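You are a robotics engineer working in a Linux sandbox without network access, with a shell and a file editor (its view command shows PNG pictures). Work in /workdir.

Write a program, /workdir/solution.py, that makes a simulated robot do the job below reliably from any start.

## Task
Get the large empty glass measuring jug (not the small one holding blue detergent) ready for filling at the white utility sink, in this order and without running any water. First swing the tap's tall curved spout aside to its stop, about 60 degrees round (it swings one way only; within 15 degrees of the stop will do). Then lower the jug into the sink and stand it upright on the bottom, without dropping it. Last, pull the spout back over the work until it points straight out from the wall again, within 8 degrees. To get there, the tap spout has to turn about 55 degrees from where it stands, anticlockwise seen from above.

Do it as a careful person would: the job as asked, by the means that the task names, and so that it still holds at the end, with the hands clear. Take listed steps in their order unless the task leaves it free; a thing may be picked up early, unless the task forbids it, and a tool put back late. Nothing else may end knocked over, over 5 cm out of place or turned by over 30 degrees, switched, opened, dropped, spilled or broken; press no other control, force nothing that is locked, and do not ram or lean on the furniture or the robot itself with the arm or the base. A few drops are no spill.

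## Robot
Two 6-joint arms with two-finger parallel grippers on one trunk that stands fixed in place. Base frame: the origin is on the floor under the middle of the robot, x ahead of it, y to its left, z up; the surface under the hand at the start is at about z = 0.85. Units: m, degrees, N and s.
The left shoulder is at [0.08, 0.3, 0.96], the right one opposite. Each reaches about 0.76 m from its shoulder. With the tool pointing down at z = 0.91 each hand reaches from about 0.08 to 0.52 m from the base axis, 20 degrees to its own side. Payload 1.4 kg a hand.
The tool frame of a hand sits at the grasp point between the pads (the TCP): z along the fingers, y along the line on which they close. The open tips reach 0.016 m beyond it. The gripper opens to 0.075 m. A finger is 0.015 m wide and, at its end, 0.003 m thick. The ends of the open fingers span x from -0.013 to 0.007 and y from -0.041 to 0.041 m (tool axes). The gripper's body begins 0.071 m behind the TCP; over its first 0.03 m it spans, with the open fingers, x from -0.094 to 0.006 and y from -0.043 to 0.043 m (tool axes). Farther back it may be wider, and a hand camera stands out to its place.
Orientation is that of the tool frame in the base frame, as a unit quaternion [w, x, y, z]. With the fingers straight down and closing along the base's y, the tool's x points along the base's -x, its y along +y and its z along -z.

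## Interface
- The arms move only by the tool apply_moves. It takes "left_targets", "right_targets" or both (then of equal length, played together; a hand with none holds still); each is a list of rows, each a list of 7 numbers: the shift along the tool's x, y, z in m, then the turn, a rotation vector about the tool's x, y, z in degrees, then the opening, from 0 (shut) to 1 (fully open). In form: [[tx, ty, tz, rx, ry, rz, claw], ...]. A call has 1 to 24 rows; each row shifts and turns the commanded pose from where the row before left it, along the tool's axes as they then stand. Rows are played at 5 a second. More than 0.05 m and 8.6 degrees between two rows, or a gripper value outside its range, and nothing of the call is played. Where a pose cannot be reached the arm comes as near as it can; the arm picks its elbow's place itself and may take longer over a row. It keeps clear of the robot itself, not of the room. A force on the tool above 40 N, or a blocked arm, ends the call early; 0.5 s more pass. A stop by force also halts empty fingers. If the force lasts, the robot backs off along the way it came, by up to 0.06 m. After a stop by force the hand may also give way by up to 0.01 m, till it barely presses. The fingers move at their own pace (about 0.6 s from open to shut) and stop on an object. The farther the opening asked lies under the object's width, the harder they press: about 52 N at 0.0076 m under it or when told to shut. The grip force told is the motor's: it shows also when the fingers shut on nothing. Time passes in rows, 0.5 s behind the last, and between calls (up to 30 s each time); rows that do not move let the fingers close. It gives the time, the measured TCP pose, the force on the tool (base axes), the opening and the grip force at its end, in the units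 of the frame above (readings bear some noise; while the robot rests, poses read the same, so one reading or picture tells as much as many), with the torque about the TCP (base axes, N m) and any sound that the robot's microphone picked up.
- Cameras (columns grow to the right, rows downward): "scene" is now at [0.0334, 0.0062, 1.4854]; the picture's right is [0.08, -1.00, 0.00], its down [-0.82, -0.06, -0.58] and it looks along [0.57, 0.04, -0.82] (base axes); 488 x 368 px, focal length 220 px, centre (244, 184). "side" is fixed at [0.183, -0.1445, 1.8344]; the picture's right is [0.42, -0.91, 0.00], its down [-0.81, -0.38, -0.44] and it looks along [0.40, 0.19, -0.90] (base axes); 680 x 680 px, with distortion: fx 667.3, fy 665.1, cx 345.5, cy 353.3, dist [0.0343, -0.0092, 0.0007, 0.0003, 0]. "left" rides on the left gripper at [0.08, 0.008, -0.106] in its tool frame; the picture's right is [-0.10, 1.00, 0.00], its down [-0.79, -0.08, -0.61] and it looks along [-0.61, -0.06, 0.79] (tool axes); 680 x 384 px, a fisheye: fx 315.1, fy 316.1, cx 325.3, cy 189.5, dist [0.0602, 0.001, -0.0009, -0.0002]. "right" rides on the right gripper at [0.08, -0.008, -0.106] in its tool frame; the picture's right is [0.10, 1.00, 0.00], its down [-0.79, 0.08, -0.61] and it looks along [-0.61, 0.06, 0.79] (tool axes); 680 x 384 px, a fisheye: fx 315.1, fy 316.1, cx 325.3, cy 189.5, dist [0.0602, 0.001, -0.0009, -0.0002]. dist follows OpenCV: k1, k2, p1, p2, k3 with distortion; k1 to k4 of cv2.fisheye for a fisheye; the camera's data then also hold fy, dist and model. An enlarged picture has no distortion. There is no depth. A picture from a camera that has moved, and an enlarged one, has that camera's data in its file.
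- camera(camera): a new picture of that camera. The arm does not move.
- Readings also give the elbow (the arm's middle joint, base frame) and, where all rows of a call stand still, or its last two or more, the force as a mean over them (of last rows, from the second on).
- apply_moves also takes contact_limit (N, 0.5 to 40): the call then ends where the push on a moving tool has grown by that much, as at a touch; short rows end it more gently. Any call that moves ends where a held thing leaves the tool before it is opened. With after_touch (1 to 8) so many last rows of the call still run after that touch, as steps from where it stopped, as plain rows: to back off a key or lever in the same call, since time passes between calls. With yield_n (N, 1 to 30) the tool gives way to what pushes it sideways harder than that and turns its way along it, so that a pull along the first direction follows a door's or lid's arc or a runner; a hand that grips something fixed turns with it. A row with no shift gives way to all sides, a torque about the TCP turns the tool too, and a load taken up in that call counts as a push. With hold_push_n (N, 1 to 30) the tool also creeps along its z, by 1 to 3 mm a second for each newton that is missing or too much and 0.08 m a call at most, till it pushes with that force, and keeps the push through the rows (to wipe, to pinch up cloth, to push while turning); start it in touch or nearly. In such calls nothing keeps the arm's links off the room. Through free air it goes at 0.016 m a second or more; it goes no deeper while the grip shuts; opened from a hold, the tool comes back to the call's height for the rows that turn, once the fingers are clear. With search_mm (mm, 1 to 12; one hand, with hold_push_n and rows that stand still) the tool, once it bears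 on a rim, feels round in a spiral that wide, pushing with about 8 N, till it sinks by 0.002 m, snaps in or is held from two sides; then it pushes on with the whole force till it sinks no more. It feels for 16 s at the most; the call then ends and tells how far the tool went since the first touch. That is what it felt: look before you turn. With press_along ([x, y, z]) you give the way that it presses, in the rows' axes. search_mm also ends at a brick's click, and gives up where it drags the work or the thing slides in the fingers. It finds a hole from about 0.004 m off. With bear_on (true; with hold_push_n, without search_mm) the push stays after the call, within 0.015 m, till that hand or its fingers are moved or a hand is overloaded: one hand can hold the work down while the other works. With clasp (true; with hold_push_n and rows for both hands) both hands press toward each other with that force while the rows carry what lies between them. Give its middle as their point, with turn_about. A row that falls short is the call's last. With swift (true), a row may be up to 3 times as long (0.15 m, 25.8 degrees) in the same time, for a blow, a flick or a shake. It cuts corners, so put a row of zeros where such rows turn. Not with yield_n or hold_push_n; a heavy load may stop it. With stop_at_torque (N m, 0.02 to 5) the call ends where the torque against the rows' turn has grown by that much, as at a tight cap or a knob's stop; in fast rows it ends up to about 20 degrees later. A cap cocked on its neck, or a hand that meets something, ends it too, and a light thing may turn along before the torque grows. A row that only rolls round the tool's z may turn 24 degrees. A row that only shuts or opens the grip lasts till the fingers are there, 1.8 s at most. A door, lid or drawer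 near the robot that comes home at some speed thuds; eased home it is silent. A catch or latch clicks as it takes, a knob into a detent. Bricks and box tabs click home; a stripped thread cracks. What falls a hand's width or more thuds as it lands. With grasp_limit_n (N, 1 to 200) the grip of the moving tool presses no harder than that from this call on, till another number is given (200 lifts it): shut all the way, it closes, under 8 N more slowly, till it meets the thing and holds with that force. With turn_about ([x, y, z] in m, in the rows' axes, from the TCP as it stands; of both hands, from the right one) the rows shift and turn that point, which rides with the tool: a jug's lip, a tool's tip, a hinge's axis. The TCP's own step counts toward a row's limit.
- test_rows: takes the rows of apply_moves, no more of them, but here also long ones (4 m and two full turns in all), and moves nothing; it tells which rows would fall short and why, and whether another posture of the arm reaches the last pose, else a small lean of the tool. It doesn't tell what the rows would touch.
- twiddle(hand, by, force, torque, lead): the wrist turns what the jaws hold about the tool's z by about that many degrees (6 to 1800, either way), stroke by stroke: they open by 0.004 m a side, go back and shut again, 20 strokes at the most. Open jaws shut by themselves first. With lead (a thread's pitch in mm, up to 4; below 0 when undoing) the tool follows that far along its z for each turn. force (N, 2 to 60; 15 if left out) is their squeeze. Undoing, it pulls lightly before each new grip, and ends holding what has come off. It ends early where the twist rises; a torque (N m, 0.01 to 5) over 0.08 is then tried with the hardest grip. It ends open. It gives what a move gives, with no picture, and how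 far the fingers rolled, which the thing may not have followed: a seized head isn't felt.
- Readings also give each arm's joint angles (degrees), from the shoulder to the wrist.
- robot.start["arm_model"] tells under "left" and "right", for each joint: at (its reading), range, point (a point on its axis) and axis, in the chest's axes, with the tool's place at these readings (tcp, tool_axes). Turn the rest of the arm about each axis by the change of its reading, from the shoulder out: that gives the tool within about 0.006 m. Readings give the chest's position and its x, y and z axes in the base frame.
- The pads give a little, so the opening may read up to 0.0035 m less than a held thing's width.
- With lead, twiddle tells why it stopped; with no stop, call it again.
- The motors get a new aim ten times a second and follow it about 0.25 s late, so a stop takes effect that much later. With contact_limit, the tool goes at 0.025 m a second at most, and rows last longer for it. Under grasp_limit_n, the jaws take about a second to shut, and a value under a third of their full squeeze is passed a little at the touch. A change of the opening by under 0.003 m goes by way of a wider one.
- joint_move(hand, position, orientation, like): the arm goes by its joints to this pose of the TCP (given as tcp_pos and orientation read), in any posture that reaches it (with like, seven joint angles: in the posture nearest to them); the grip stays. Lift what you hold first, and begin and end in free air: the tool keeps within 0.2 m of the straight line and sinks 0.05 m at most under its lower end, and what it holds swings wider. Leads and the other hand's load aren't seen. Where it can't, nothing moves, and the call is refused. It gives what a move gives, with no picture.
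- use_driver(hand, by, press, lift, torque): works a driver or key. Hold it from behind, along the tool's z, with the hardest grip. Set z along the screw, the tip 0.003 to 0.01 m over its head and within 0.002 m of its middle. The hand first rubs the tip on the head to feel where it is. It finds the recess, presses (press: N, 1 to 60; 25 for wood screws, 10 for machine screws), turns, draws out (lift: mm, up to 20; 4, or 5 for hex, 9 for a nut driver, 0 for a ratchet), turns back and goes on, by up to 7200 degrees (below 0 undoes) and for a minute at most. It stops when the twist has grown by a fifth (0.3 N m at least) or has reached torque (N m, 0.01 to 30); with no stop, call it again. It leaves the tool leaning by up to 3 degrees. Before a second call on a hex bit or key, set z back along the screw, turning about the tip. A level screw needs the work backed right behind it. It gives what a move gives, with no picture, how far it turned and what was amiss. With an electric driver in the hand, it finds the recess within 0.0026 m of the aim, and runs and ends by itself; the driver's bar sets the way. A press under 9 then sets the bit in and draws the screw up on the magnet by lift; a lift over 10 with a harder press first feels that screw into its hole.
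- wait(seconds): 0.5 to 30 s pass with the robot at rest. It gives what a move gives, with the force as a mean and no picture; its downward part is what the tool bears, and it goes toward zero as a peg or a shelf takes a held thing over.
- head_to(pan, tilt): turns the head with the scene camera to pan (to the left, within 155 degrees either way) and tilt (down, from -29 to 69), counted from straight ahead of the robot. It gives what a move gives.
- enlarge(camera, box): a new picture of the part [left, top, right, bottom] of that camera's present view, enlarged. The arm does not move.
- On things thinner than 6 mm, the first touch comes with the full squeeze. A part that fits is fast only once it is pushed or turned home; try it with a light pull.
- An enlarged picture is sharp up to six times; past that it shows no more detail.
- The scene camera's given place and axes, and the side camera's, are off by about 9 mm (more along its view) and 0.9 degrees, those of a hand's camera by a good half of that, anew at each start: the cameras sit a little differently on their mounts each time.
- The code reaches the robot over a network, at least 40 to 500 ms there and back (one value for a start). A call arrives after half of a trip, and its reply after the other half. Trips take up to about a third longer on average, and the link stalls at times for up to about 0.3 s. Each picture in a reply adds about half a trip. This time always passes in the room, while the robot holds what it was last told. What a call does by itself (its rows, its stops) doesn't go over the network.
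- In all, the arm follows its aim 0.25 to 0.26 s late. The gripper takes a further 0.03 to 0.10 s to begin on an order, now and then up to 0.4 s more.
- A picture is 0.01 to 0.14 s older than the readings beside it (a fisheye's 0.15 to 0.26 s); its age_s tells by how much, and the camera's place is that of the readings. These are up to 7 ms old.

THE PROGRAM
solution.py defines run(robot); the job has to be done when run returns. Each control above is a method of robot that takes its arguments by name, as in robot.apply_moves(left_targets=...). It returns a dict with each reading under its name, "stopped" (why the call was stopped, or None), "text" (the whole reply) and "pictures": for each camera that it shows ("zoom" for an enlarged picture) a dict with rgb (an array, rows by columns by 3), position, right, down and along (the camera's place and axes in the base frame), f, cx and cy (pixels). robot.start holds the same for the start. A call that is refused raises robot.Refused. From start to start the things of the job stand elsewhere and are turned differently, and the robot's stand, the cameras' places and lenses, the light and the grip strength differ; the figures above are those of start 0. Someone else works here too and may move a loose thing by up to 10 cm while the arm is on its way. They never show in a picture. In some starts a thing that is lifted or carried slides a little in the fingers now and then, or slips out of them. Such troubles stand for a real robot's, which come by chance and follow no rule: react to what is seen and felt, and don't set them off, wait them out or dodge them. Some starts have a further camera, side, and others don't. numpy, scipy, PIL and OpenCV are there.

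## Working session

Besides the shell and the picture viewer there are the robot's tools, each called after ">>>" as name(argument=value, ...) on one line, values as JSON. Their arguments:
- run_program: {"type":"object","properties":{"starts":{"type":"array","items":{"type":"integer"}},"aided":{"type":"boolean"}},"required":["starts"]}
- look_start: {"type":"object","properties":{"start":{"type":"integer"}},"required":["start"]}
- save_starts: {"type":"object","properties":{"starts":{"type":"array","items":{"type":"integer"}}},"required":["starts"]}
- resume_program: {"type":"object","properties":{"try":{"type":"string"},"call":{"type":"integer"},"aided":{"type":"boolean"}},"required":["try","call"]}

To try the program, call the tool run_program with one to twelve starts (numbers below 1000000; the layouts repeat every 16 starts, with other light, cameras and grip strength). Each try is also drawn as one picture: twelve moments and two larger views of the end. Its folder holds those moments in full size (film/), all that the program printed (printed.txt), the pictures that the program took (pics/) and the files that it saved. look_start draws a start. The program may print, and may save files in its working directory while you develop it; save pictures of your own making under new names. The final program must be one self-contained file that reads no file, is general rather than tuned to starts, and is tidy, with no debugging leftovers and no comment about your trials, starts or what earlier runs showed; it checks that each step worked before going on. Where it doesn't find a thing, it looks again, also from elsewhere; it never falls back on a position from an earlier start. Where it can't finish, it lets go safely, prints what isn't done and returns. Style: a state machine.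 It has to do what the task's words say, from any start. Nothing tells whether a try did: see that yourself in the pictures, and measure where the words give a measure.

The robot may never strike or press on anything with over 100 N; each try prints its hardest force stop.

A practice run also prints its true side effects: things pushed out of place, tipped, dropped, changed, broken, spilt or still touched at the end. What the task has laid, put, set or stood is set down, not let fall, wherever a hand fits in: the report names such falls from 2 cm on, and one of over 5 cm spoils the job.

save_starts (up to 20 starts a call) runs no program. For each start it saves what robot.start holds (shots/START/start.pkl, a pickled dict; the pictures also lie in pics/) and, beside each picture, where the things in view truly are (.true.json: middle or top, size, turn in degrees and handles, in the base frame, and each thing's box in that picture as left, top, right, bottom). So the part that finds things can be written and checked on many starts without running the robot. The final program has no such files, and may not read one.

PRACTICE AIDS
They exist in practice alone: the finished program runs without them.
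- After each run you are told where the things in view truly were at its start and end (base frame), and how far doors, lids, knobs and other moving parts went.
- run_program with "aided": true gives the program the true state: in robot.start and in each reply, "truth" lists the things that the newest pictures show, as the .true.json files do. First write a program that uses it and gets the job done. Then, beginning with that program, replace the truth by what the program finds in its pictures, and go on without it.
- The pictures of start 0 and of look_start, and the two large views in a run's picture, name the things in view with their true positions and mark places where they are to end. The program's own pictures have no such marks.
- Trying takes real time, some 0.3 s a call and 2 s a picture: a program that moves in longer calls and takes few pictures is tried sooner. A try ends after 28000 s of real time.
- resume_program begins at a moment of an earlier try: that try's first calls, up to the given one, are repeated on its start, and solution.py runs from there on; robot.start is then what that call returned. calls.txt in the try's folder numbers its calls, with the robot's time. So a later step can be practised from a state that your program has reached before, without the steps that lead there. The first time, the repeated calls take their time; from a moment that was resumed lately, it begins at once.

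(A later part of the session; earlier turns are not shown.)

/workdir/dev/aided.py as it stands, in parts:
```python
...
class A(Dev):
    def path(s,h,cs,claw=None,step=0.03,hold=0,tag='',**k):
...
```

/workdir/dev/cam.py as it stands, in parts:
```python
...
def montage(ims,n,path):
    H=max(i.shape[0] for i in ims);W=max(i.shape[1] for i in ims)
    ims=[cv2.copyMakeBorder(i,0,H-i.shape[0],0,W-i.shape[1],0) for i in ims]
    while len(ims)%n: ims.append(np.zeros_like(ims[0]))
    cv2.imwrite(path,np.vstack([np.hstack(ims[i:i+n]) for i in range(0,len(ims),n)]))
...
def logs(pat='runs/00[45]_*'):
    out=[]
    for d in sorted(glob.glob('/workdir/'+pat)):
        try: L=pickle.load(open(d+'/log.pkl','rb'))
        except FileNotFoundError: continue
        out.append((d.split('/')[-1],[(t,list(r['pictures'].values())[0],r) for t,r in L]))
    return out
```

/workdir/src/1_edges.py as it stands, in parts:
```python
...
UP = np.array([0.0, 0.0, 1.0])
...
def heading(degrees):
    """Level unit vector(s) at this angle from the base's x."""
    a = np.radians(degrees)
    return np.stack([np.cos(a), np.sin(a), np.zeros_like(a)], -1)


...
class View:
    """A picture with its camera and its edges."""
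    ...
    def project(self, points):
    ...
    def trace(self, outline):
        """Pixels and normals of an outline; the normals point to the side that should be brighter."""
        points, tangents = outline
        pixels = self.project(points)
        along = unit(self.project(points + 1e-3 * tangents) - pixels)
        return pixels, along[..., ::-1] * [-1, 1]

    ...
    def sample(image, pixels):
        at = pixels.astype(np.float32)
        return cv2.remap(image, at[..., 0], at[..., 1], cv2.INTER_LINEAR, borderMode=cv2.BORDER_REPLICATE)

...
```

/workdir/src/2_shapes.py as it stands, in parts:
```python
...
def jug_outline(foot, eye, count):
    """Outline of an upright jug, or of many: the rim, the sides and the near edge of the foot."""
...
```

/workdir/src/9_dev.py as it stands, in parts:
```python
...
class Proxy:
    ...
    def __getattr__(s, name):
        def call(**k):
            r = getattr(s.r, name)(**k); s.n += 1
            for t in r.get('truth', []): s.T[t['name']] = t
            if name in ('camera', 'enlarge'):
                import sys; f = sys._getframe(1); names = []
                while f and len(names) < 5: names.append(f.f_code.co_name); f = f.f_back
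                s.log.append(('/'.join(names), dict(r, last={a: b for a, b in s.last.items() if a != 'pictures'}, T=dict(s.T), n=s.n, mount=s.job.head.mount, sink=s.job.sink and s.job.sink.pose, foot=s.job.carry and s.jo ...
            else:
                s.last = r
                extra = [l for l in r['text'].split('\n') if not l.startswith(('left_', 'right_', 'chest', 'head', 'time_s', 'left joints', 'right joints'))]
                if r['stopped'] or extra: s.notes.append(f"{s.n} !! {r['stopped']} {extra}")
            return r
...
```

>>> run_program(starts=[6,7,2,13], aided=true)

```text
start 6: the program ran to its end; ended at 279 s after 155 calls; force stops 0; side effects: none; picture: runs/006_start6/film.png
truly, at the start (base frame, m): tap spout middle [0.795, 0.17, 1.13], turned to 0.0 degrees (shut 0.0, open 60.0); measuring jug middle [0.65, -0.333, 0.915], turned 73.0 degrees; utility sink middle [0.633, 0.17, 0.43], turned -90.0 degrees; tumble dryer water tank middle [0.398, -0.312, 0.768], slid to 0.0 (shut 0.0, open 0.2); tumble dryer program dial middle [0.316, -0.495, 0.776], turned to -0.0 degrees (shut 0.0, open 315.0); tumble dryer power button middle [0.324, -0.65, 0.76], slid to -0.0 (shut 0.0, open 0.002)
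truly, at the end (base frame, m): tap spout middle [0.795, 0.166, 1.13], turned to 2.6 degrees (shut 0.0, open 60.0); measuring jug middle [0.642, 0.181, 0.615], turned 130.0 degrees; utility sink middle [0.633, 0.17, 0.43], turned -90.0 degrees; tumble dryer program dial middle [0.316, -0.495, 0.776], turned to -0.0 degrees (shut 0.0, open 315.0); tumble dryer power button middle [0.324, -0.65, 0.76], slid to -0.0 (shut 0.0, open 0.002); tumble dryer start button middle [0.324, -0.755, 0.76], slid to -0.0 (shut 0.0, open 0.002)
truly, parts that move: tap spout turns from 0 (shut) to 60 (open) degrees: 0 at the start, -1.2 to 55.6 on the way, 2.6 at the end; tumble dryer water tank slides from 0 (shut) to 200 (open) mm: 0 at the start, 0 to 0 on the way, 0 at the end; tumble dryer program dial turns from 0 (shut) to 315 (open) degrees: -0 at the start, -0 to -0 on the way, -0 at the end; tumble dryer power button slides from 0 (shut) to 2 (open) mm: -0 at the start, -0 to -0 on the way, -0 at the end; hot tap turns from 0 (shut) to 85 (open) degrees: 0 at the start, 0 to 0 on the way, 0 at the end; cold tap turns from 0 (shut) to 85 (open) degrees: -0 at the start, -0 to -0 on the way, -0 at the end; boost button slides from 0 (shut) to 3 (open) mm: -0 at the start, -0 to -0 on the way, -0 at the end; tumble dryer start button slides from 0 (shut) to 2 (open) mm: -0 at the start, -0 to -0 on the way, -0 at the end
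The spout stands 54 degrees aside.
The jug is not where the hand expected it; looking again.
The jug is not where the hand expected it; looking again.
The jug is not where the hand expected it; looking again.
The jug is not where the hand expected it; looking again.
The jug is not where the hand expected it; looking again.
The jug stands upright in the sink.
The spout is back, 2 degrees from straight out. The job is done.

start 7: the program ran to its end; ended at 243 s after 128 calls; force stops 0; side effects: none; picture: runs/006_start7/film.png
truly, at the start (base frame, m): tap spout middle [0.795, 0.22, 1.13], turned to 0.0 degrees (shut 0.0, open 60.0); measuring jug middle [0.493, -0.327, 0.915], turned 74.0 degrees; utility sink middle [0.633, 0.22, 0.43], turned -90.0 degrees; tumble dryer water tank middle [0.398, -0.262, 0.768], slid to 0.0 (shut 0.0, open 0.2); tumble dryer program dial middle [0.316, -0.445, 0.776], turned to -0.0 degrees (shut 0.0, open 315.0); tumble dryer power button middle [0.324, -0.6, 0.76], slid to -0.0 (shut 0.0, open 0.002); tumble dryer start button middle [0.324, -0.705, 0.76], slid to -0.0 (shut 0.0, open 0.002)
truly, at the end (base frame, m): tap spout middle [0.795, 0.217, 1.13], turned to 2.5 degrees (shut 0.0, open 60.0); measuring jug middle [0.636, 0.232, 0.615], turned 125.0 degrees; utility sink middle [0.633, 0.22, 0.43], turned -90.0 degrees; tumble dryer program dial middle [0.316, -0.445, 0.776], turned to -0.0 degrees (shut 0.0, open 315.0); tumble dryer power button middle [0.324, -0.6, 0.76], slid to -0.0 (shut 0.0, open 0.002); tumble dryer start button middle [0.324, -0.705, 0.76], slid to -0.0 (shut 0.0, open 0.002)
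truly, parts that move: tap spout turns from 0 (shut) to 60 (open) degrees: 0 at the start, 0 to 59.3 on the way, 2.5 at the end; tumble dryer water tank slides from 0 (shut) to 200 (open) mm: 0 at the start, 0 to 0 on the way, 0 at the end; tumble dryer program dial turns from 0 (shut) to 315 (open) degrees: -0 at the start, -0 to -0 on the way, -0 at the end; tumble dryer power button slides from 0 (shut) to 2 (open) mm: -0 at the start, -0 to -0 on the way, -0 at the end; tumble dryer start button slides from 0 (shut) to 2 (open) mm: -0 at the start, -0 to -0 on the way, -0 at the end; hot tap turns from 0 (shut) to 85 (open) degrees: 0 at the start, 0 to 0 on the way, 0 at the end; cold tap turns from 0 (shut) to 85 (open) degrees: -0 at the start, -0 to -0 on the way, -0 at the end; boost button slides from 0 (shut) to 3 (open) mm: -0 at the start, -0 to -0 on the way, -0 at the end
The spout stands 58 degrees aside.
The jug is not where the hand expected it; looking again.
The jug is not where the hand expected it; looking again.
The jug is not where the hand expected it; looking again.
The jug is not where the hand expected it; looking again.
The jug is not where the hand expected it; looking again.
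The jug stands upright in the sink.
The spout is back, 2 degrees from straight out. The job is done.

start 2: the program ran to its end; ended at 235 s after 104 calls; force stops 1, the hardest at 40 N; side effects: none; picture: runs/006_start2/film.png
truly, at the start (base frame, m): tap spout middle [0.795, 0.27, 1.13], turned to 0.0 degrees (shut 0.0, open 60.0); measuring jug middle [0.49, -0.209, 0.915], turned 100.0 degrees; utility sink middle [0.633, 0.27, 0.43], turned -90.0 degrees; tumble dryer program dial middle [0.316, -0.395, 0.776], turned to -0.0 degrees (shut 0.0, open 315.0); tumble dryer water tank middle [0.398, -0.212, 0.768], slid to 0.0 (shut 0.0, open 0.2); tumble dryer power button middle [0.324, -0.55, 0.76], slid to -0.0 (shut 0.0, open 0.002); tumble dryer start button middle [0.324, -0.655, 0.76], slid to -0.0 (shut 0.0, open 0.002)
truly, at the end (base frame, m): tap spout middle [0.796, 0.261, 1.13], turned to 7.0 degrees (shut 0.0, open 60.0); measuring jug middle [0.628, 0.273, 0.615], turned 152.0 degrees; utility sink middle [0.633, 0.27, 0.43], turned -90.0 degrees; tumble dryer power button middle [0.324, -0.55, 0.76], slid to -0.0 (shut 0.0, open 0.002); tumble dryer start button middle [0.324, -0.655, 0.76], slid to -0.0 (shut 0.0, open 0.002); tumble dryer program dial middle [0.316, -0.395, 0.776], turned to -0.0 degrees (shut 0.0, open 315.0)
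truly, parts that move: tap spout turns from 0 (shut) to 60 (open) degrees: 0 at the start, 0 to 60 on the way, 7 at the end; tumble dryer program dial turns from 0 (shut) to 315 (open) degrees: -0 at the start, -0 to -0 on the way, -0 at the end; tumble dryer water tank slides from 0 (shut) to 200 (open) mm: 0 at the start, 0 to 0 on the way, 0 at the end; tumble dryer power button slides from 0 (shut) to 2 (open) mm: -0 at the start, -0 to -0 on the way, -0 at the end; tumble dryer start button slides from 0 (shut) to 2 (open) mm: -0 at the start, -0 to -0 on the way, -0 at the end; boost button slides from 0 (shut) to 3 (open) mm: -0 at the start, -0 to -0 on the way, -0 at the end; hot tap turns from 0 (shut) to 85 (open) degrees: 0 at the start, 0 to 0 on the way, 0 at the end; cold tap turns from 0 (shut) to 85 (open) degrees: -0 at the start, -0 to -0 on the way, -0 at the end
The spout stands 60 degrees aside.
The jug is not where the hand expected it; looking again.
The jug stands upright in the sink.
The spout is back, 7 degrees from straight out. The job is done.

start 13: the program ran to its end; ended at 211 s after 105 calls; force stops 2, the hardest at 40 N; side effects: none; picture: runs/006_start13/film.png
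truly, at the start (base frame, m): tap spout middle [0.795, 0.12, 1.13], turned to 0.0 degrees (shut 0.0, open 60.0); measuring jug middle [0.506, -0.323, 0.915], turned -136.0 degrees; utility sink middle [0.633, 0.12, 0.43], turned -90.0 degrees; tumble dryer water tank middle [0.398, -0.362, 0.768], slid to 0.0 (shut 0.0, open 0.2); tumble dryer program dial middle [0.316, -0.545, 0.776], turned to -0.0 degrees (shut 0.0, open 315.0); tumble dryer power button middle [0.324, -0.7, 0.76], slid to -0.0 (shut 0.0, open 0.002)
truly, at the end (base frame, m): tap spout middle [0.795, 0.118, 1.13], turned to 1.4 degrees (shut 0.0, open 60.0); measuring jug middle [0.678, 0.108, 0.615], turned -51.0 degrees; utility sink middle [0.633, 0.12, 0.43], turned -90.0 degrees; tumble dryer program dial middle [0.316, -0.545, 0.776], turned to -0.0 degrees (shut 0.0, open 315.0); tumble dryer power button middle [0.324, -0.7, 0.76], slid to -0.0 (shut 0.0, open 0.002)
truly, parts that move: tap spout turns from 0 (shut) to 60 (open) degrees: 0 at the start, -0.9 to 59.1 on the way, 1.4 at the end; tumble dryer water tank slides from 0 (shut) to 200 (open) mm: 0 at the start, 0 to 0 on the way, 0 at the end; tumble dryer program dial turns from 0 (shut) to 315 (open) degrees: -0 at the start, -0 to -0 on the way, -0 at the end; tumble dryer power button slides from 0 (shut) to 2 (open) mm: -0 at the start, -0 to -0 on the way, -0 at the end; boost button slides from 0 (shut) to 3 (open) mm: -0 at the start, -0 to -0 on the way, -0 at the end; cold tap turns from 0 (shut) to 85 (open) degrees: -0 at the start, -0 to -0 on the way, -0 at the end; hot tap turns from 0 (shut) to 85 (open) degrees: 0 at the start, 0 to 0 on the way, 0 at the end
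The spout stands 55 degrees aside.
The jug stands upright in the sink.
The spout is back, 1 degrees from straight out. The job is done.
```

```bash
cd /workdir && for s in 6 7; do echo == $s; grep -v -E " (lower|jug wide) " runs/006_start$s/notes.txt | cut -c1-170; done
```

```text
== 6
19 t24 sink [ 0.572  0.17  -0.272] [ 0.001  0.003 -0.006  0.494  0.403  0.159] 0.603 | err [   0.361   -0.339 -272.449]
22 t26 spout -0.240 0.603 | 0.0
25 t36 spout grip 0.022
26 t40 stroke [ 0.371 -0.009  0.051  6.949]
31 t49 spout 47.438 0.763 | 47.7
34 t60 spout grip 0.023
35 t61 stroke [-0.008 -0.008  0.048  6.598]
40 t71 spout 54.330 0.777 | 54.7
42 t71 jug close [ 0.646 -0.356  0.848] 0.543 72.000 | err [ 2.804 -2.107 -1.874] yaw 73.0 tilt 0
42 t71 plan right 41 -1 79
45 t78 last look [ 0.647 -0.356  0.847] 0.543 [-0.004  0.004 -0.011] 0.501 | err [ 2.96  -2.268 -2.715] yaw 73.0 tilt 0
46 t80 down [-0.025 -0.002  0.008  0.481]
48 t84 shut [ 0.033  0.001 -0.004  0.382] 0.005
49 t86 lift -0.009 0.005
50 t88 carried [-0.614 -0.004  0.023 -2.089] 0.005
59 t101 jug close [ 0.397 -0.265  0.848] 0.647 78.000 | err [ 5.994 -2.899 -1.557] yaw 72.0 tilt 0
59 t101 plan left 59 -1 59
63 t109 last look [ 0.398 -0.265  0.848] 0.386 [-0.003 -0.026  0.014] 0.386 | err [ 6.657 -2.87  -1.974] yaw 72.0 tilt 0
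64 t112 down [ 0.116 -0.     0.01   0.946]
66 t115 shut [-0.082  0.004  0.006  2.205] 0.016
72 t125 jug close [ 0.404 -0.258  0.848] 0.621 84.000 | err [ 6.991 -2.412 -1.606] yaw 80.0 tilt 0
72 t125 plan left 58 -1 58
76 t133 last look [ 0.371 -0.227  0.849] 0.322 [ 0.002 -0.026  0.014] 0.368 | err [-25.947  28.613  -1.412] yaw 80.0 tilt 0
81 t142 jug close [ 0.404 -0.258  0.848] 0.644 84.000 | err [ 6.923 -2.34  -1.593] yaw 80.0 tilt 0
81 t142 plan left 58 -1 58
85 t150 last look [ 0.371 -0.226  0.848] 0.313 [ 0.002 -0.024  0.015] 0.344 | err [-26.397  29.23   -1.746] yaw 80.0 tilt 0
90 t159 jug close [ 0.404 -0.258  0.848] 0.637 84.000 | err [ 6.932 -2.389 -1.604] yaw 80.0 tilt 0
90 t159 plan left 58 -1 58
94 t168 last look [ 0.405 -0.258  0.848] 0.340 [ 0.002 -0.026  0.014] 0.320 | err [ 7.875 -2.133 -1.782] yaw 80.0 tilt 0
95 t170 down [ 0.062 -0.001  0.009  0.441]
97 t173 shut [-0.04   0.004  0.005  2.201] 0.016
103 t183 jug close [ 0.413 -0.256  0.848] 0.636 84.000 | err [ 6.383 -3.334 -1.707] yaw 81.0 tilt 0
103 t183 plan left 59 -1 59
107 t192 last look [ 0.414 -0.256  0.848] 0.396 [ 0.002 -0.026  0.015] 0.312 | err [ 7.074 -2.841 -1.967] yaw 81.0 tilt 0
108 t194 down [ 0.06  -0.002  0.01   0.358]
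110 t197 shut [0.009 0.004 0.007 2.14 ] 0.016
116 t207 jug close [ 0.421 -0.252  0.848] 0.612 90.000 | err [ 6.071 -2.772 -1.532] yaw 85.0 tilt 0
116 t207 plan left 59 -1 59
120 t215 last look [ 0.422 -0.251  0.848] 0.395 [ 0.002 -0.026  0.013] 0.335 | err [ 6.966 -2.199 -1.673] yaw 85.0 tilt 0
121 t218 down [ 0.028 -0.002  0.008  0.632]
123 t221 shut [0.015 0.003 0.01  2.023] 0.013
124 t224 lift 0.005 0.013
125 t228 carried [-0.359 -0.005  0.351 -3.435] 0.013
145 t254 jug close [0.664 0.166 0.549] 0.515 135.000 | err [ 7.924  2.251 -0.899] yaw 130.0 tilt 0
146 t254 spout 54.354 0.790 | 54.7
149 t267 spout grip 0.022
150 t271 stroke [-3.055  0.001 -0.002 -0.423]
155 t279 spout 2.426 0.592 | 2.6
== 7
19 t24 sink [ 0.57   0.219 -0.296] [-0.003 -0.005 -0.016 -0.566  0.621  0.009] 0.551 | err [  -1.187   -1.416 -295.877]
22 t27 spout -0.010 0.542 | 0.0
25 t36 spout grip 0.023
26 t40 stroke [ 0.643  0.001 -0.01  -2.146]
31 t48 spout 58.406 0.703 | 58.7
33 t48 jug close [ 0.492 -0.353  0.849] 0.516 78.000 | err [ 4.982 -5.08  -1.259] yaw 74.0 tilt 0
33 t48 plan right 35 -1 79
36 t55 last look [ 0.486 -0.349  0.848] 0.378 [ 0.004  0.004 -0.008] 0.544 | err [-1.046 -1.142 -1.819] yaw 74.0 tilt 0
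37 t58 down [-0.144 -0.     0.005  0.234]
39 t61 shut [ 0.055 -0.001 -0.003  0.141] 0.005
40 t63 lift -0.010 0.005
41 t65 carried [-0.35  -0.005  0.023 -2.2  ] 0.005
50 t78 jug close [ 0.391 -0.215  0.849] 0.545 90.000 | err [ 4.495 -3.464 -1.08 ] yaw 86.0 tilt 0
50 t78 plan left 50 -1 50
54 t86 last look [ 0.382 -0.203  0.849] 0.304 [ 0.001  0.01  -0.007] 0.461 | err [-4.652  8.563 -0.925] yaw 86.0 tilt 0
58 t94 jug close [ 0.391 -0.215  0.849] 0.550 90.000 | err [ 4.521 -3.386 -1.022] yaw 86.0 tilt 0
58 t94 plan left 50 -1 50
62 t102 last look [ 0.392 -0.289  0.849] 0.302 [ 0.003  0.005 -0.008] 0.361 | err [  5.641 -77.02   -1.165] yaw 86.0 tilt 0
66 t110 jug close [ 0.391 -0.215  0.849] 0.539 90.000 | err [ 4.483 -3.401 -0.995] yaw 86.0 tilt 0
66 t110 plan left 50 -1 50
70 t118 last look [ 0.37  -0.196  0.849] 0.365 [ 0.     0.014 -0.005] 0.392 | err [-16.587  15.604  -1.066] yaw 86.0 tilt 0
74 t126 jug close [ 0.391 -0.215  0.849] 0.536 90.000 | err [ 4.515 -3.409 -0.998] yaw 86.0 tilt 0
74 t126 plan left 50 -1 50
78 t135 last look [ 0.37  -0.197  0.849] 0.378 [ 0.003  0.001 -0.009] 0.418 | err [-16.742  15.423  -1.369] yaw 86.0 tilt 0
82 t142 jug close [ 0.391 -0.215  0.849] 0.537 90.000 | err [ 4.515 -3.407 -1.043] yaw 86.0 tilt 0
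82 t142 plan left 50 -1 50
86 t151 last look [ 0.37  -0.196  0.849] 0.360 [ 0.002  0.01  -0.006] 0.422 | err [-16.77   15.676  -1.254] yaw 86.0 tilt 0
90 t159 jug close [ 0.391 -0.215  0.849] 0.546 90.000 | err [ 4.48  -3.434 -1.039] yaw 86.0 tilt 0
90 t159 plan left 50 -1 50
94 t167 last look [ 0.391 -0.214  0.849] 0.308 [ 0.     0.015 -0.004] 0.448 | err [ 4.929 -1.595 -1.078] yaw 86.0 tilt 0
95 t170 down [-0.202 -0.003  0.009  0.864]
97 t173 shut [ 0.106  0.    -0.002  0.926] 0.008
98 t176 lift -0.004 0.008
99 t180 carried [-0.053 -0.01   0.359 -2.612] 0.008
109 t199 jug close [0.65  0.213 0.55 ] 0.453 126.000 | err [ 0.998 -0.873 -0.286] yaw 125.0 tilt 0
110 t199 spout 58.406 0.706 | 58.7
113 t211 spout grip 0.023
114 t215 stroke [-4.312 -0.005  0.005  1.425]
119 t223 spout 7.917 0.508 | 7.9
122 t233 spout grip 0.023
123 t234 stroke [-2.834 -0.004  0.004  1.27 ]
128 t243 spout 2.483 0.487 | 2.5
```

```bash
cd /workdir && for s in 2 13; do echo == $s; grep -v -E " (jug wide) " runs/006_start$s/notes.txt | cut -c1-260; done
```

```text
== 2
19 t31 sink [ 0.57   0.268 -0.275] [-0.006 -0.003  0.003 -0.234  0.341  0.428] 0.584 | err [  -1.237   -1.974 -275.18 ]
22 t34 spout -0.029 0.564 | 0.0
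25 t46 spout grip 0.023
26 !! stopped in row 17 (left hand): the force on the tool passed its limit at 40 N (the readings are from after the stop); the commanded pose is now the measured one ['stops so far: 1, the hardest at 40 N', 'stopped in row 17 (left hand): the force on the too
26 t51 stroke [0. 0. 0. 0.]
27 !! None ['stops so far: 1, the hardest at 40 N']
28 !! None ['stops so far: 1, the hardest at 40 N']
29 !! None ['stops so far: 1, the hardest at 40 N']
30 !! None ['stops so far: 1, the hardest at 40 N']
31 t60 spout 59.597 0.709 | 60.0
33 t60 jug close [ 0.499 -0.235  0.848] 0.535 105.000 | err [ 4.966 -4.555 -1.649] yaw 100.0 tilt 0
33 t60 plan right 35 -1 68
34 !! None ['stops so far: 1, the hardest at 40 N']
36 t69 last look [ 0.493 -0.231  0.848] 0.449 [0.001 0.008 0.006] 0.562 | err [-0.484 -0.699 -2.043] yaw 100.0 tilt 0
37 !! None ['stops so far: 1, the hardest at 40 N']
37 t73 down [-0.133 -0.001  0.004  0.415]
38 !! None ['stops so far: 1, the hardest at 40 N']
39 !! None ['stops so far: 1, the hardest at 40 N']
39 t76 shut [-0.046 -0.     0.     0.41 ] 0.006
40 !! None ['stops so far: 1, the hardest at 40 N']
40 t79 lift -0.007 0.006
41 !! None ['stops so far: 1, the hardest at 40 N']
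41 t81 carried [-0.459 -0.008  0.02  -2.614] 0.006
42 !! None ['stops so far: 1, the hardest at 40 N']
43 !! None ['stops so far: 1, the hardest at 40 N']
43 t84 lower -0.002 1 0.006
44 !! None ['stops so far: 1, the hardest at 40 N']
45 !! None ['stops so far: 1, the hardest at 40 N']
46 !! None ['stops so far: 1, the hardest at 40 N']
47 !! None ['stops so far: 1, the hardest at 40 N']
48 !! None ['stops so far: 1, the hardest at 40 N']
50 t96 jug close [ 0.392 -0.167  0.848] 0.551 105.000 | err [ 4.792 -3.626 -1.879] yaw 102.0 tilt 0
50 t96 plan left 49 -1 49
51 !! None ['stops so far: 1, the hardest at 40 N']
53 t104 last look [ 0.286 -0.083  0.848] 0.312 [0.004 0.007 0.005] 0.497 | err [-101.674   80.76    -2.002] yaw 102.0 tilt 0
54 !! None ['stops so far: 1, the hardest at 40 N']
55 !! None ['stops so far: 1, the hardest at 40 N']
57 t113 jug close [ 0.392 -0.167  0.848] 0.562 105.000 | err [ 4.846 -3.552 -1.936] yaw 102.0 tilt 0
57 t113 plan left 49 -1 49
58 !! None ['stops so far: 1, the hardest at 40 N']
60 t121 last look [ 0.287 -0.083  0.848] 0.282 [-0.002  0.008  0.005] 0.568 | err [-100.682   80.978   -1.764] yaw 102.0 tilt 0
61 !! None ['stops so far: 1, the hardest at 40 N']
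61 t126 down [-0.112 -0.004  0.005  0.444]
62 !! None ['stops so far: 1, the hardest at 40 N']
63 !! None ['stops so far: 1, the hardest at 40 N']
63 t130 shut [-0.072 -0.001 -0.005 -0.086] 0.011
64 !! None ['stops so far: 1, the hardest at 40 N']
64 t132 lift -0.006 0.011
65 !! None ['stops so far: 1, the hardest at 40 N']
65 t138 carried [-0.092 -0.006  0.362 -2.337] 0.011
66 !! None ['stops so far: 1, the hardest at 40 N']
67 !! None ['stops so far: 1, the hardest at 40 N']
68 !! None ['stops so far: 1, the hardest at 40 N']
68 t145 lower -0.009 0 0.011
69 !! None ['stops so far: 1, the hardest at 40 N']
69 t147 lower -0.009 1 0.011
70 !! None ['stops so far: 1, the hardest at 40 N']
71 !! None ['stops so far: 1, the hardest at 40 N']
72 !! None ['stops so far: 1, the hardest at 40 N']
73 !! None ['stops so far: 1, the hardest at 40 N']
74 !! None ['stops so far: 1, the hardest at 40 N']
76 t160 jug close [0.649 0.262 0.549] 0.499 153.000 | err [ 1.759 -1.068 -0.548] yaw 152.0 tilt 0
77 t160 spout 59.597 0.705 | 60.0
78 !! None ['stops so far: 1, the hardest at 40 N']
79 !! None ['stops so far: 1, the hardest at 40 N']
80 !! None ['stops so far: 1, the hardest at 40 N']
80 t174 spout grip 0.023
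81 !! None ['stops so far: 1, the hardest at 40 N']
81 t179 stroke [-5.416 -0.002  0.004  1.103]
82 !! None ['stops so far: 1, the hardest at 40 N']
83 !! None ['stops so far: 1, the hardest at 40 N']
84 !! None ['stops so far: 1, the hardest at 40 N']
85 !! None ['stops so far: 1, the hardest at 40 N']
86 t188 spout 13.423 0.479 | 13.5
87 !! None ['stops so far: 1, the hardest at 40 N']
88 !! None ['stops so far: 1, the hardest at 40 N']
89 !! None ['stops so far: 1, the hardest at 40 N']
89 t200 spout grip 0.023
90 !! None ['stops so far: 1, the hardest at 40 N']
90 t202 stroke [-4.324  0.001  0.003  0.728]
91 !! None ['stops so far: 1, the hardest at 40 N']
92 !! None ['stops so far: 1, the hardest at 40 N']
93 !! None ['stops so far: 1, the hardest at 40 N']
94 !! None ['stops so far: 1, the hardest at 40 N']
95 t212 spout 9.283 0.526 | 9.3
96 !! None ['stops so far: 1, the hardest at 40 N']
97 !! None ['stops so far: 1, the hardest at 40 N']
98 !! None ['stops so far: 1, the hardest at 40 N']
98 t223 spout grip 0.023
99 !! None ['stops so far: 1, the hardest at 40 N']
99 t225 stroke [-3.695 -0.     0.003  0.698]
100 !! None ['stops so far: 1, the hardest at 40 N']
101 !! None ['stops so far: 1, the hardest at 40 N']
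102 !! None ['stops so far: 1, the hardest at 40 N']
103 !! None ['stops so far: 1, the hardest at 40 N']
104 t234 spout 6.920 0.522 | 7.0
== 13
19 t23 sink [ 0.571  0.12  -0.174] [-0.005 -0.004  0.003 -0.833 -0.15   0.751] 0.547 | err [  -0.237    0.292 -173.786]
22 t25 spout -0.031 0.537 | 0.0
26 t40 spout grip 0.024
27 !! stopped in row 13 (right hand): the force on the tool passed its limit at 40 N (the readings are from after the stop); the commanded pose is now the measured one ['stops so far: 1, the hardest at 40 N', 'stopped in row 13 (right hand): the force on the t
27 t43 stroke [0. 0. 0. 0.]
28 !! None ['stops so far: 1, the hardest at 40 N']
29 !! None ['stops so far: 1, the hardest at 40 N']
30 !! None ['stops so far: 1, the hardest at 40 N']
31 !! None ['stops so far: 1, the hardest at 40 N']
32 !! None ['stops so far: 1, the hardest at 40 N']
33 t55 spout 19.267 0.619 | 19.3
34 !! None ['stops so far: 1, the hardest at 40 N']
35 !! None ['stops so far: 1, the hardest at 40 N']
36 !! None ['stops so far: 1, the hardest at 40 N']
37 !! None ['stops so far: 1, the hardest at 40 N']
37 t69 spout grip 0.024
38 !! stopped in row 8 (right hand): the force on the tool passed its limit at 40 N (the readings are from after the stop); the commanded pose is now the measured one ['stops so far: 2, the hardest at 40 N', 'stopped in row 8 (right hand): the force on the too
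38 t71 stroke [0. 0. 0. 0.]
39 !! None ['stops so far: 2, the hardest at 40 N']
40 !! None ['stops so far: 2, the hardest at 40 N']
41 !! None ['stops so far: 2, the hardest at 40 N']
42 !! None ['stops so far: 2, the hardest at 40 N']
43 !! None ['stops so far: 2, the hardest at 40 N']
44 t83 spout 32.415 0.690 | 32.5
45 !! None ['stops so far: 2, the hardest at 40 N']
46 !! None ['stops so far: 2, the hardest at 40 N']
47 !! None ['stops so far: 2, the hardest at 40 N']
48 !! None ['stops so far: 2, the hardest at 40 N']
48 t97 spout grip 0.023
49 !! None ['stops so far: 2, the hardest at 40 N']
49 t99 stroke [ 1.075  0.002 -0.034 -5.734]
50 !! None ['stops so far: 2, the hardest at 40 N']
51 !! None ['stops so far: 2, the hardest at 40 N']
52 !! None ['stops so far: 2, the hardest at 40 N']
53 !! None ['stops so far: 2, the hardest at 40 N']
54 t110 spout 55.240 0.772 | 55.4
56 t110 jug close [ 0.524 -0.309  0.849] 0.490 225.000 | err [ 2.004 -1.068 -1.477] yaw -136.0 tilt 0
56 t110 plan right 35 1 79
57 !! None ['stops so far: 2, the hardest at 40 N']
59 t117 last look [ 0.523 -0.31   0.848] 0.319 [ 0.005 -0.001 -0.014] 0.559 | err [ 1.61  -1.794 -1.896] yaw -136.0 tilt 0
60 !! None ['stops so far: 2, the hardest at 40 N']
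60 t120 down [0.859 0.001 0.013 0.269]
61 !! None ['stops so far: 2, the hardest at 40 N']
62 !! None ['stops so far: 2, the hardest at 40 N']
62 t123 shut [-0.229  0.001 -0.001  0.89 ] 0.004
63 !! None ['stops so far: 2, the hardest at 40 N']
63 t124 lift -0.011 0.004
64 !! None ['stops so far: 2, the hardest at 40 N']
64 t126 carried [ 0.814 -0.002  0.029 -1.978] 0.004
65 !! None ['stops so far: 2, the hardest at 40 N']
66 !! None ['stops so far: 2, the hardest at 40 N']
66 t129 lower -0.001 0 0.004
67 !! None ['stops so far: 2, the hardest at 40 N']
67 t130 lower -0.001 1 0.004
68 !! None ['stops so far: 2, the hardest at 40 N']
69 !! None ['stops so far: 2, the hardest at 40 N']
70 !! None ['stops so far: 2, the hardest at 40 N']
71 !! None ['stops so far: 2, the hardest at 40 N']
72 !! None ['stops so far: 2, the hardest at 40 N']
74 t140 jug close [ 0.398 -0.308  0.848] 0.598 228.000 | err [ 5.333 -4.139 -2.149] yaw -128.0 tilt 0
74 t140 plan left 70 1 70
75 !! None ['stops so far: 2, the hardest at 40 N']
76 !! None ['stops so far: 2, the hardest at 40 N']
78 t148 last look [ 0.398 -0.308  0.847] 0.537 [ 0.005 -0.013 -0.001] 0.444 | err [ 5.924 -4.561 -2.814] yaw -128.0 tilt 0
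79 !! None ['stops so far: 2, the hardest at 40 N']
79 t151 down [ 0.422 -0.003  0.007  0.25 ]
80 !! None ['stops so far: 2, the hardest at 40 N']
81 !! None ['stops so far: 2, the hardest at 40 N']
81 t154 shut [0.15  0.001 0.002 0.368] 0.013
82 !! None ['stops so far: 2, the hardest at 40 N']
82 t156 lift -0.003 0.007
83 !! None ['stops so far: 2, the hardest at 40 N']
83 t161 carried [ 0.276 -0.     0.348 -4.32 ] 0.007
84 !! None ['stops so far: 2, the hardest at 40 N']
85 !! None ['stops so far: 2, the hardest at 40 N']
86 !! None ['stops so far: 2, the hardest at 40 N']
86 t168 lower -0.004 1 0.007
87 !! None ['stops so far: 2, the hardest at 40 N']
88 !! None ['stops so far: 2, the hardest at 40 N']
89 !! None ['stops so far: 2, the hardest at 40 N']
90 !! None ['stops so far: 2, the hardest at 40 N']
91 !! None ['stops so far: 2, the hardest at 40 N']
93 t180 jug close [0.666 0.125 0.55 ] 0.428 309.000 | err [ 2.319  0.053 -0.347] yaw -51.0 tilt 0
94 t180 spout 55.255 0.778 | 55.4
95 !! None ['stops so far: 2, the hardest at 40 N']
96 !! None ['stops so far: 2, the hardest at 40 N']
97 !! None ['stops so far: 2, the hardest at 40 N']
98 !! None ['stops so far: 2, the hardest at 40 N']
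98 t195 spout grip 0.024
99 !! None ['stops so far: 2, the hardest at 40 N']
99 t199 stroke [-1.702  0.002 -0.025 -4.155]
100 !! None ['stops so far: 2, the hardest at 40 N']
101 !! None ['stops so far: 2, the hardest at 40 N']
102 !! None ['stops so far: 2, the hardest at 40 N']
103 !! None ['stops so far: 2, the hardest at 40 N']
104 !! None ['stops so far: 2, the hardest at 40 N']
105 t211 spout 1.300 0.562 | 1.4
```

```bash
cd /workdir && sed -i "s/'right joints'))\]/'right joints', 'stops so far', 'stopped in'))]/" src/9_dev.py && cat > dev/lib.py <<'E'
import sys,glob,time,pickle; sys.path.insert(0,'/workdir/dev')
exec(''.join(open(f).read() for f in sorted(glob.glob('/workdir/src/[1-4]*.py'))))
import cam
np.set_printoptions(precision=3,suppress=True,linewidth=170)
def axis(j): return np.array(j['centre'])-0.022*heading(float(j['yaw']))-UP*0.065
def dots(v,outline,k=1):
    im=cv2.resize(v.rgb[:,:,::-1],None,fx=k,fy=k,interpolation=cv2.INTER_CUBIC)
    for q in v.trace(outline)[0]: cv2.circle(im,tuple(int(round(a)) for a in np.clip((q+.5)*k-.5,-99,9999)),1,(255,0,0),-1)
    return im
E
cat > dev/v4.py <<'E'
exec(open('/workdir/dev/lib.py').read())
ims=[]
for n,L in cam.logs('runs/006*'):
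    E=[e for e in L if 'last_look' in e[0] and 'close_up' in e[0]]
    for t,p,r in E[:2]:
        v=View(p,r['mount']); ims.append(dots(v,jug_outline(r['foot'],v.eye,10))[40:330,60:430])
cam.montage(ims,4,'m.png')
E
python dev/v4.py
```

```text
(no output)
```

View /workdir/m.png

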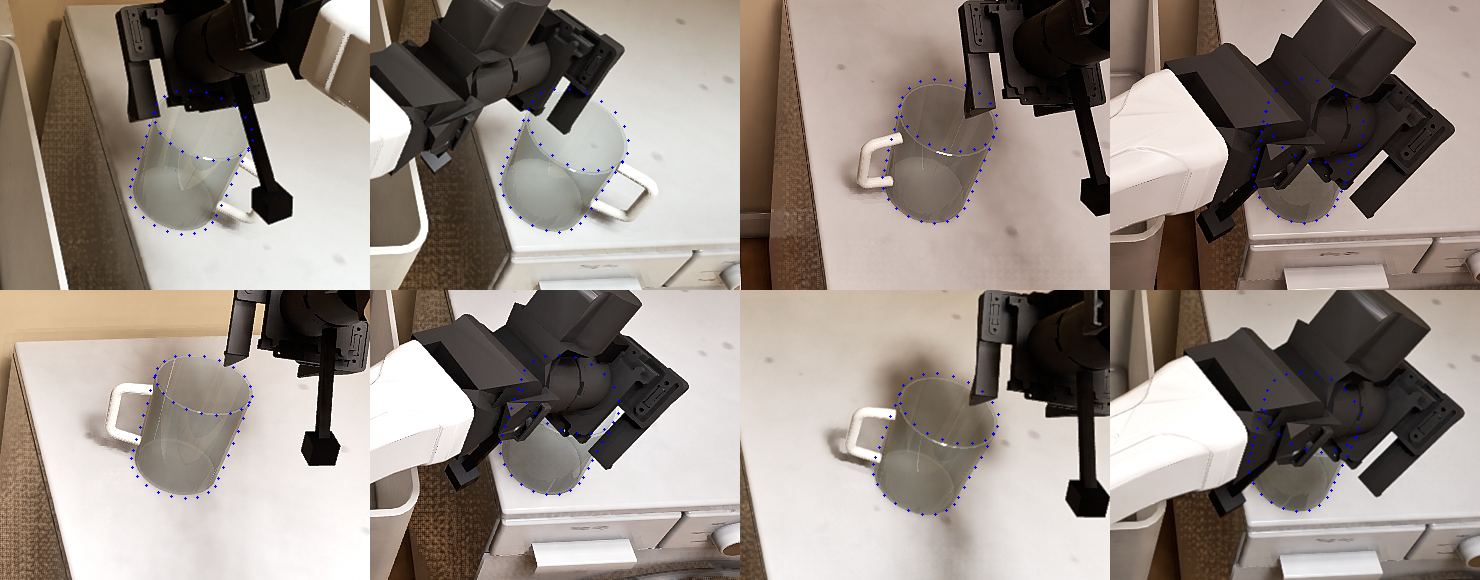

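```bash
cd /workdir && cat > dev/t6.py <<'E'
exec(open('/workdir/dev/lib.py').read())
# edge-strength profile along the normal for each part, in mm, at the true place
import matplotlib; matplotlib.use('Agg')
E
python dev/t6.py 2>&1 | tail -1; cat > dev/t6.py <<'E'
exec(open('/workdir/dev/lib.py').read())
offs=np.arange(-.012,.0081,.001); parts={'far rim':slice(0,32),'near rim':slice(32,64),'side+':slice(64,88),'side-':slice(88,112),'foot':slice(112,144)}
print(' '*18,' '.join('%4.0f'%(1000*o) for o in offs))
ims=[]
for n,L in cam.logs('runs/006*'):
    E=[e for e in L if e[0].startswith('close_up/look_for_jug/find_jug')]
    for t,p,r in E[:2]:
        v=View(p,r['mount']); j=r['T']['measuring jug']; T=axis(j); prof=[]
        for o in offs:
            JUG_RADIUS=.05+o; px,nn=v.trace(jug_outline(T,v.eye,32)); sx,sy=(v.sample(s,px[None])[0].mean(-1) for s in v.slopes); prof.append(sx*nn[:,0]+sy*nn[:,1])
        prof=np.array(prof); JUG_RADIUS=.05
        if t is E[0][0]:
          for k,s in parts.items(): print(n[4:].ljust(8),k.ljust(9),' '.join('%4.0f'%x for x in 1000*np.median(prof[:,s],1)))
        c=v.project(T+UP*.065).astype(int)*4; ims.append(dots(v,jug_outline(T,v.eye,8),4)[c[1]-330:c[1]+330,c[0]-250:c[0]+250])
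print(j)
cam.montage(ims[:3],3,'m.png')
E
python dev/t6.py
```

```text
ModuleNotFoundError: No module named 'matplotlib'
                    -12  -11  -10   -9   -8   -7   -6   -5   -4   -3   -2   -1    0    1    2    3    4    5    6    7    8
start13  far rim     -3   -4   -4   -4   -5   -5   -3    5   19   25   23   22   26   26   14    3   -1   -3   -3   -3   -3
start13  near rim     4    5    5    4    5    6    9   20   22   13   23   37   31   17    7    3    0    0    1    0    0
start13  side+      -10  -10  -10   -9   -8    4   37   55   58   58   70   36   11    2    1    1    1    1    0    0    0
start13  side-       -9   -7   -6   -6   -7   -8   17   45   62   66   76   68   36    7    2    0    1    1    1    1    1
start13  foot        14   30   43   54   66   82   78   68   47   24    9    5    4    3    3    1    1    1    0   -0   -0
start2   far rim     -2   -3   -3   -2   -1   15   19   17   19   25   32   20   10    1    1    0   -1   -1   -1   -1   -1
start2   near rim     3    3    3    3    4    4    4    6    6   11   15   20   13   24   24    8    4    0    1    1   -0
start2   side+       -6   -7   -7   -6   -7   -7   -6    4   37   70   70   71   72   55   17    2   -0   -0   -0   -1   -1
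start2   side-       -5   -6  -10   -9    7   34   67   79   75   52   18    7    3    2    2    2    2    3    3    2    2
start2   foot         3    7   20   33   47   64   99  115   82   49   22   11    7    5    4    3    2    1    0    0    0
start6   far rim     -2   -2   -3   -3   -3   -3   -2    1    6   13   16   21   26   25   17    7    1   -1   -1   -2   -2
start6   near rim     2    3    3    4    6    8   13   21   27   20   24   30   25   16    8    3    2    1    2    2    1
start6   side+      -11  -13  -15  -17  -18  -18   -2   51   77   71   72   72   48   10    1   -0    0   -0   -0   -0   -0
start6   side-      -16  -16  -16  -17  -14    6   49   73   77   84   88   44   10    1   -0    0    0    0    0    1    0
start6   foot        32   46   50   58   70   83   76   58   31   14    8    5    4    3    2    1    1    1    1    0    0
start7   far rim     -3   -3   -4   -3   -2    3   14   17   19   22   26   25   18   10    3    1   -1   -1   -1   -2   -2
start7   near rim     5    5    5    4    4    4    5    7   10   18   20   18   23   29   26   13    6    2    2    1    1
start7   side+       -6   -8   -9  -11  -12  -12   -8   13   51   70   65   73   65   40    8    0   -0   -0   -0   -1   -0
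start7   side-      -11   -9   -6   -2    8   37   66   75   78   73   39   14    1   -1   -0   -0    0    0   -1   -1   -1
start7   foot         7   15   27   45   59   78   96   97   80   50   26   13    7    5    4    3    2    1    1    0    0
{'name': 'measuring jug', 'centre': [0.388, -0.19, 0.915], 'size': [0.144, 0.1, 0.13], 'yaw': 86.0, 'tilt': 0, 'foot_top_z': [0.85, 0.98], 'handles': [[0.393, -0.127, 0.921]]}
```

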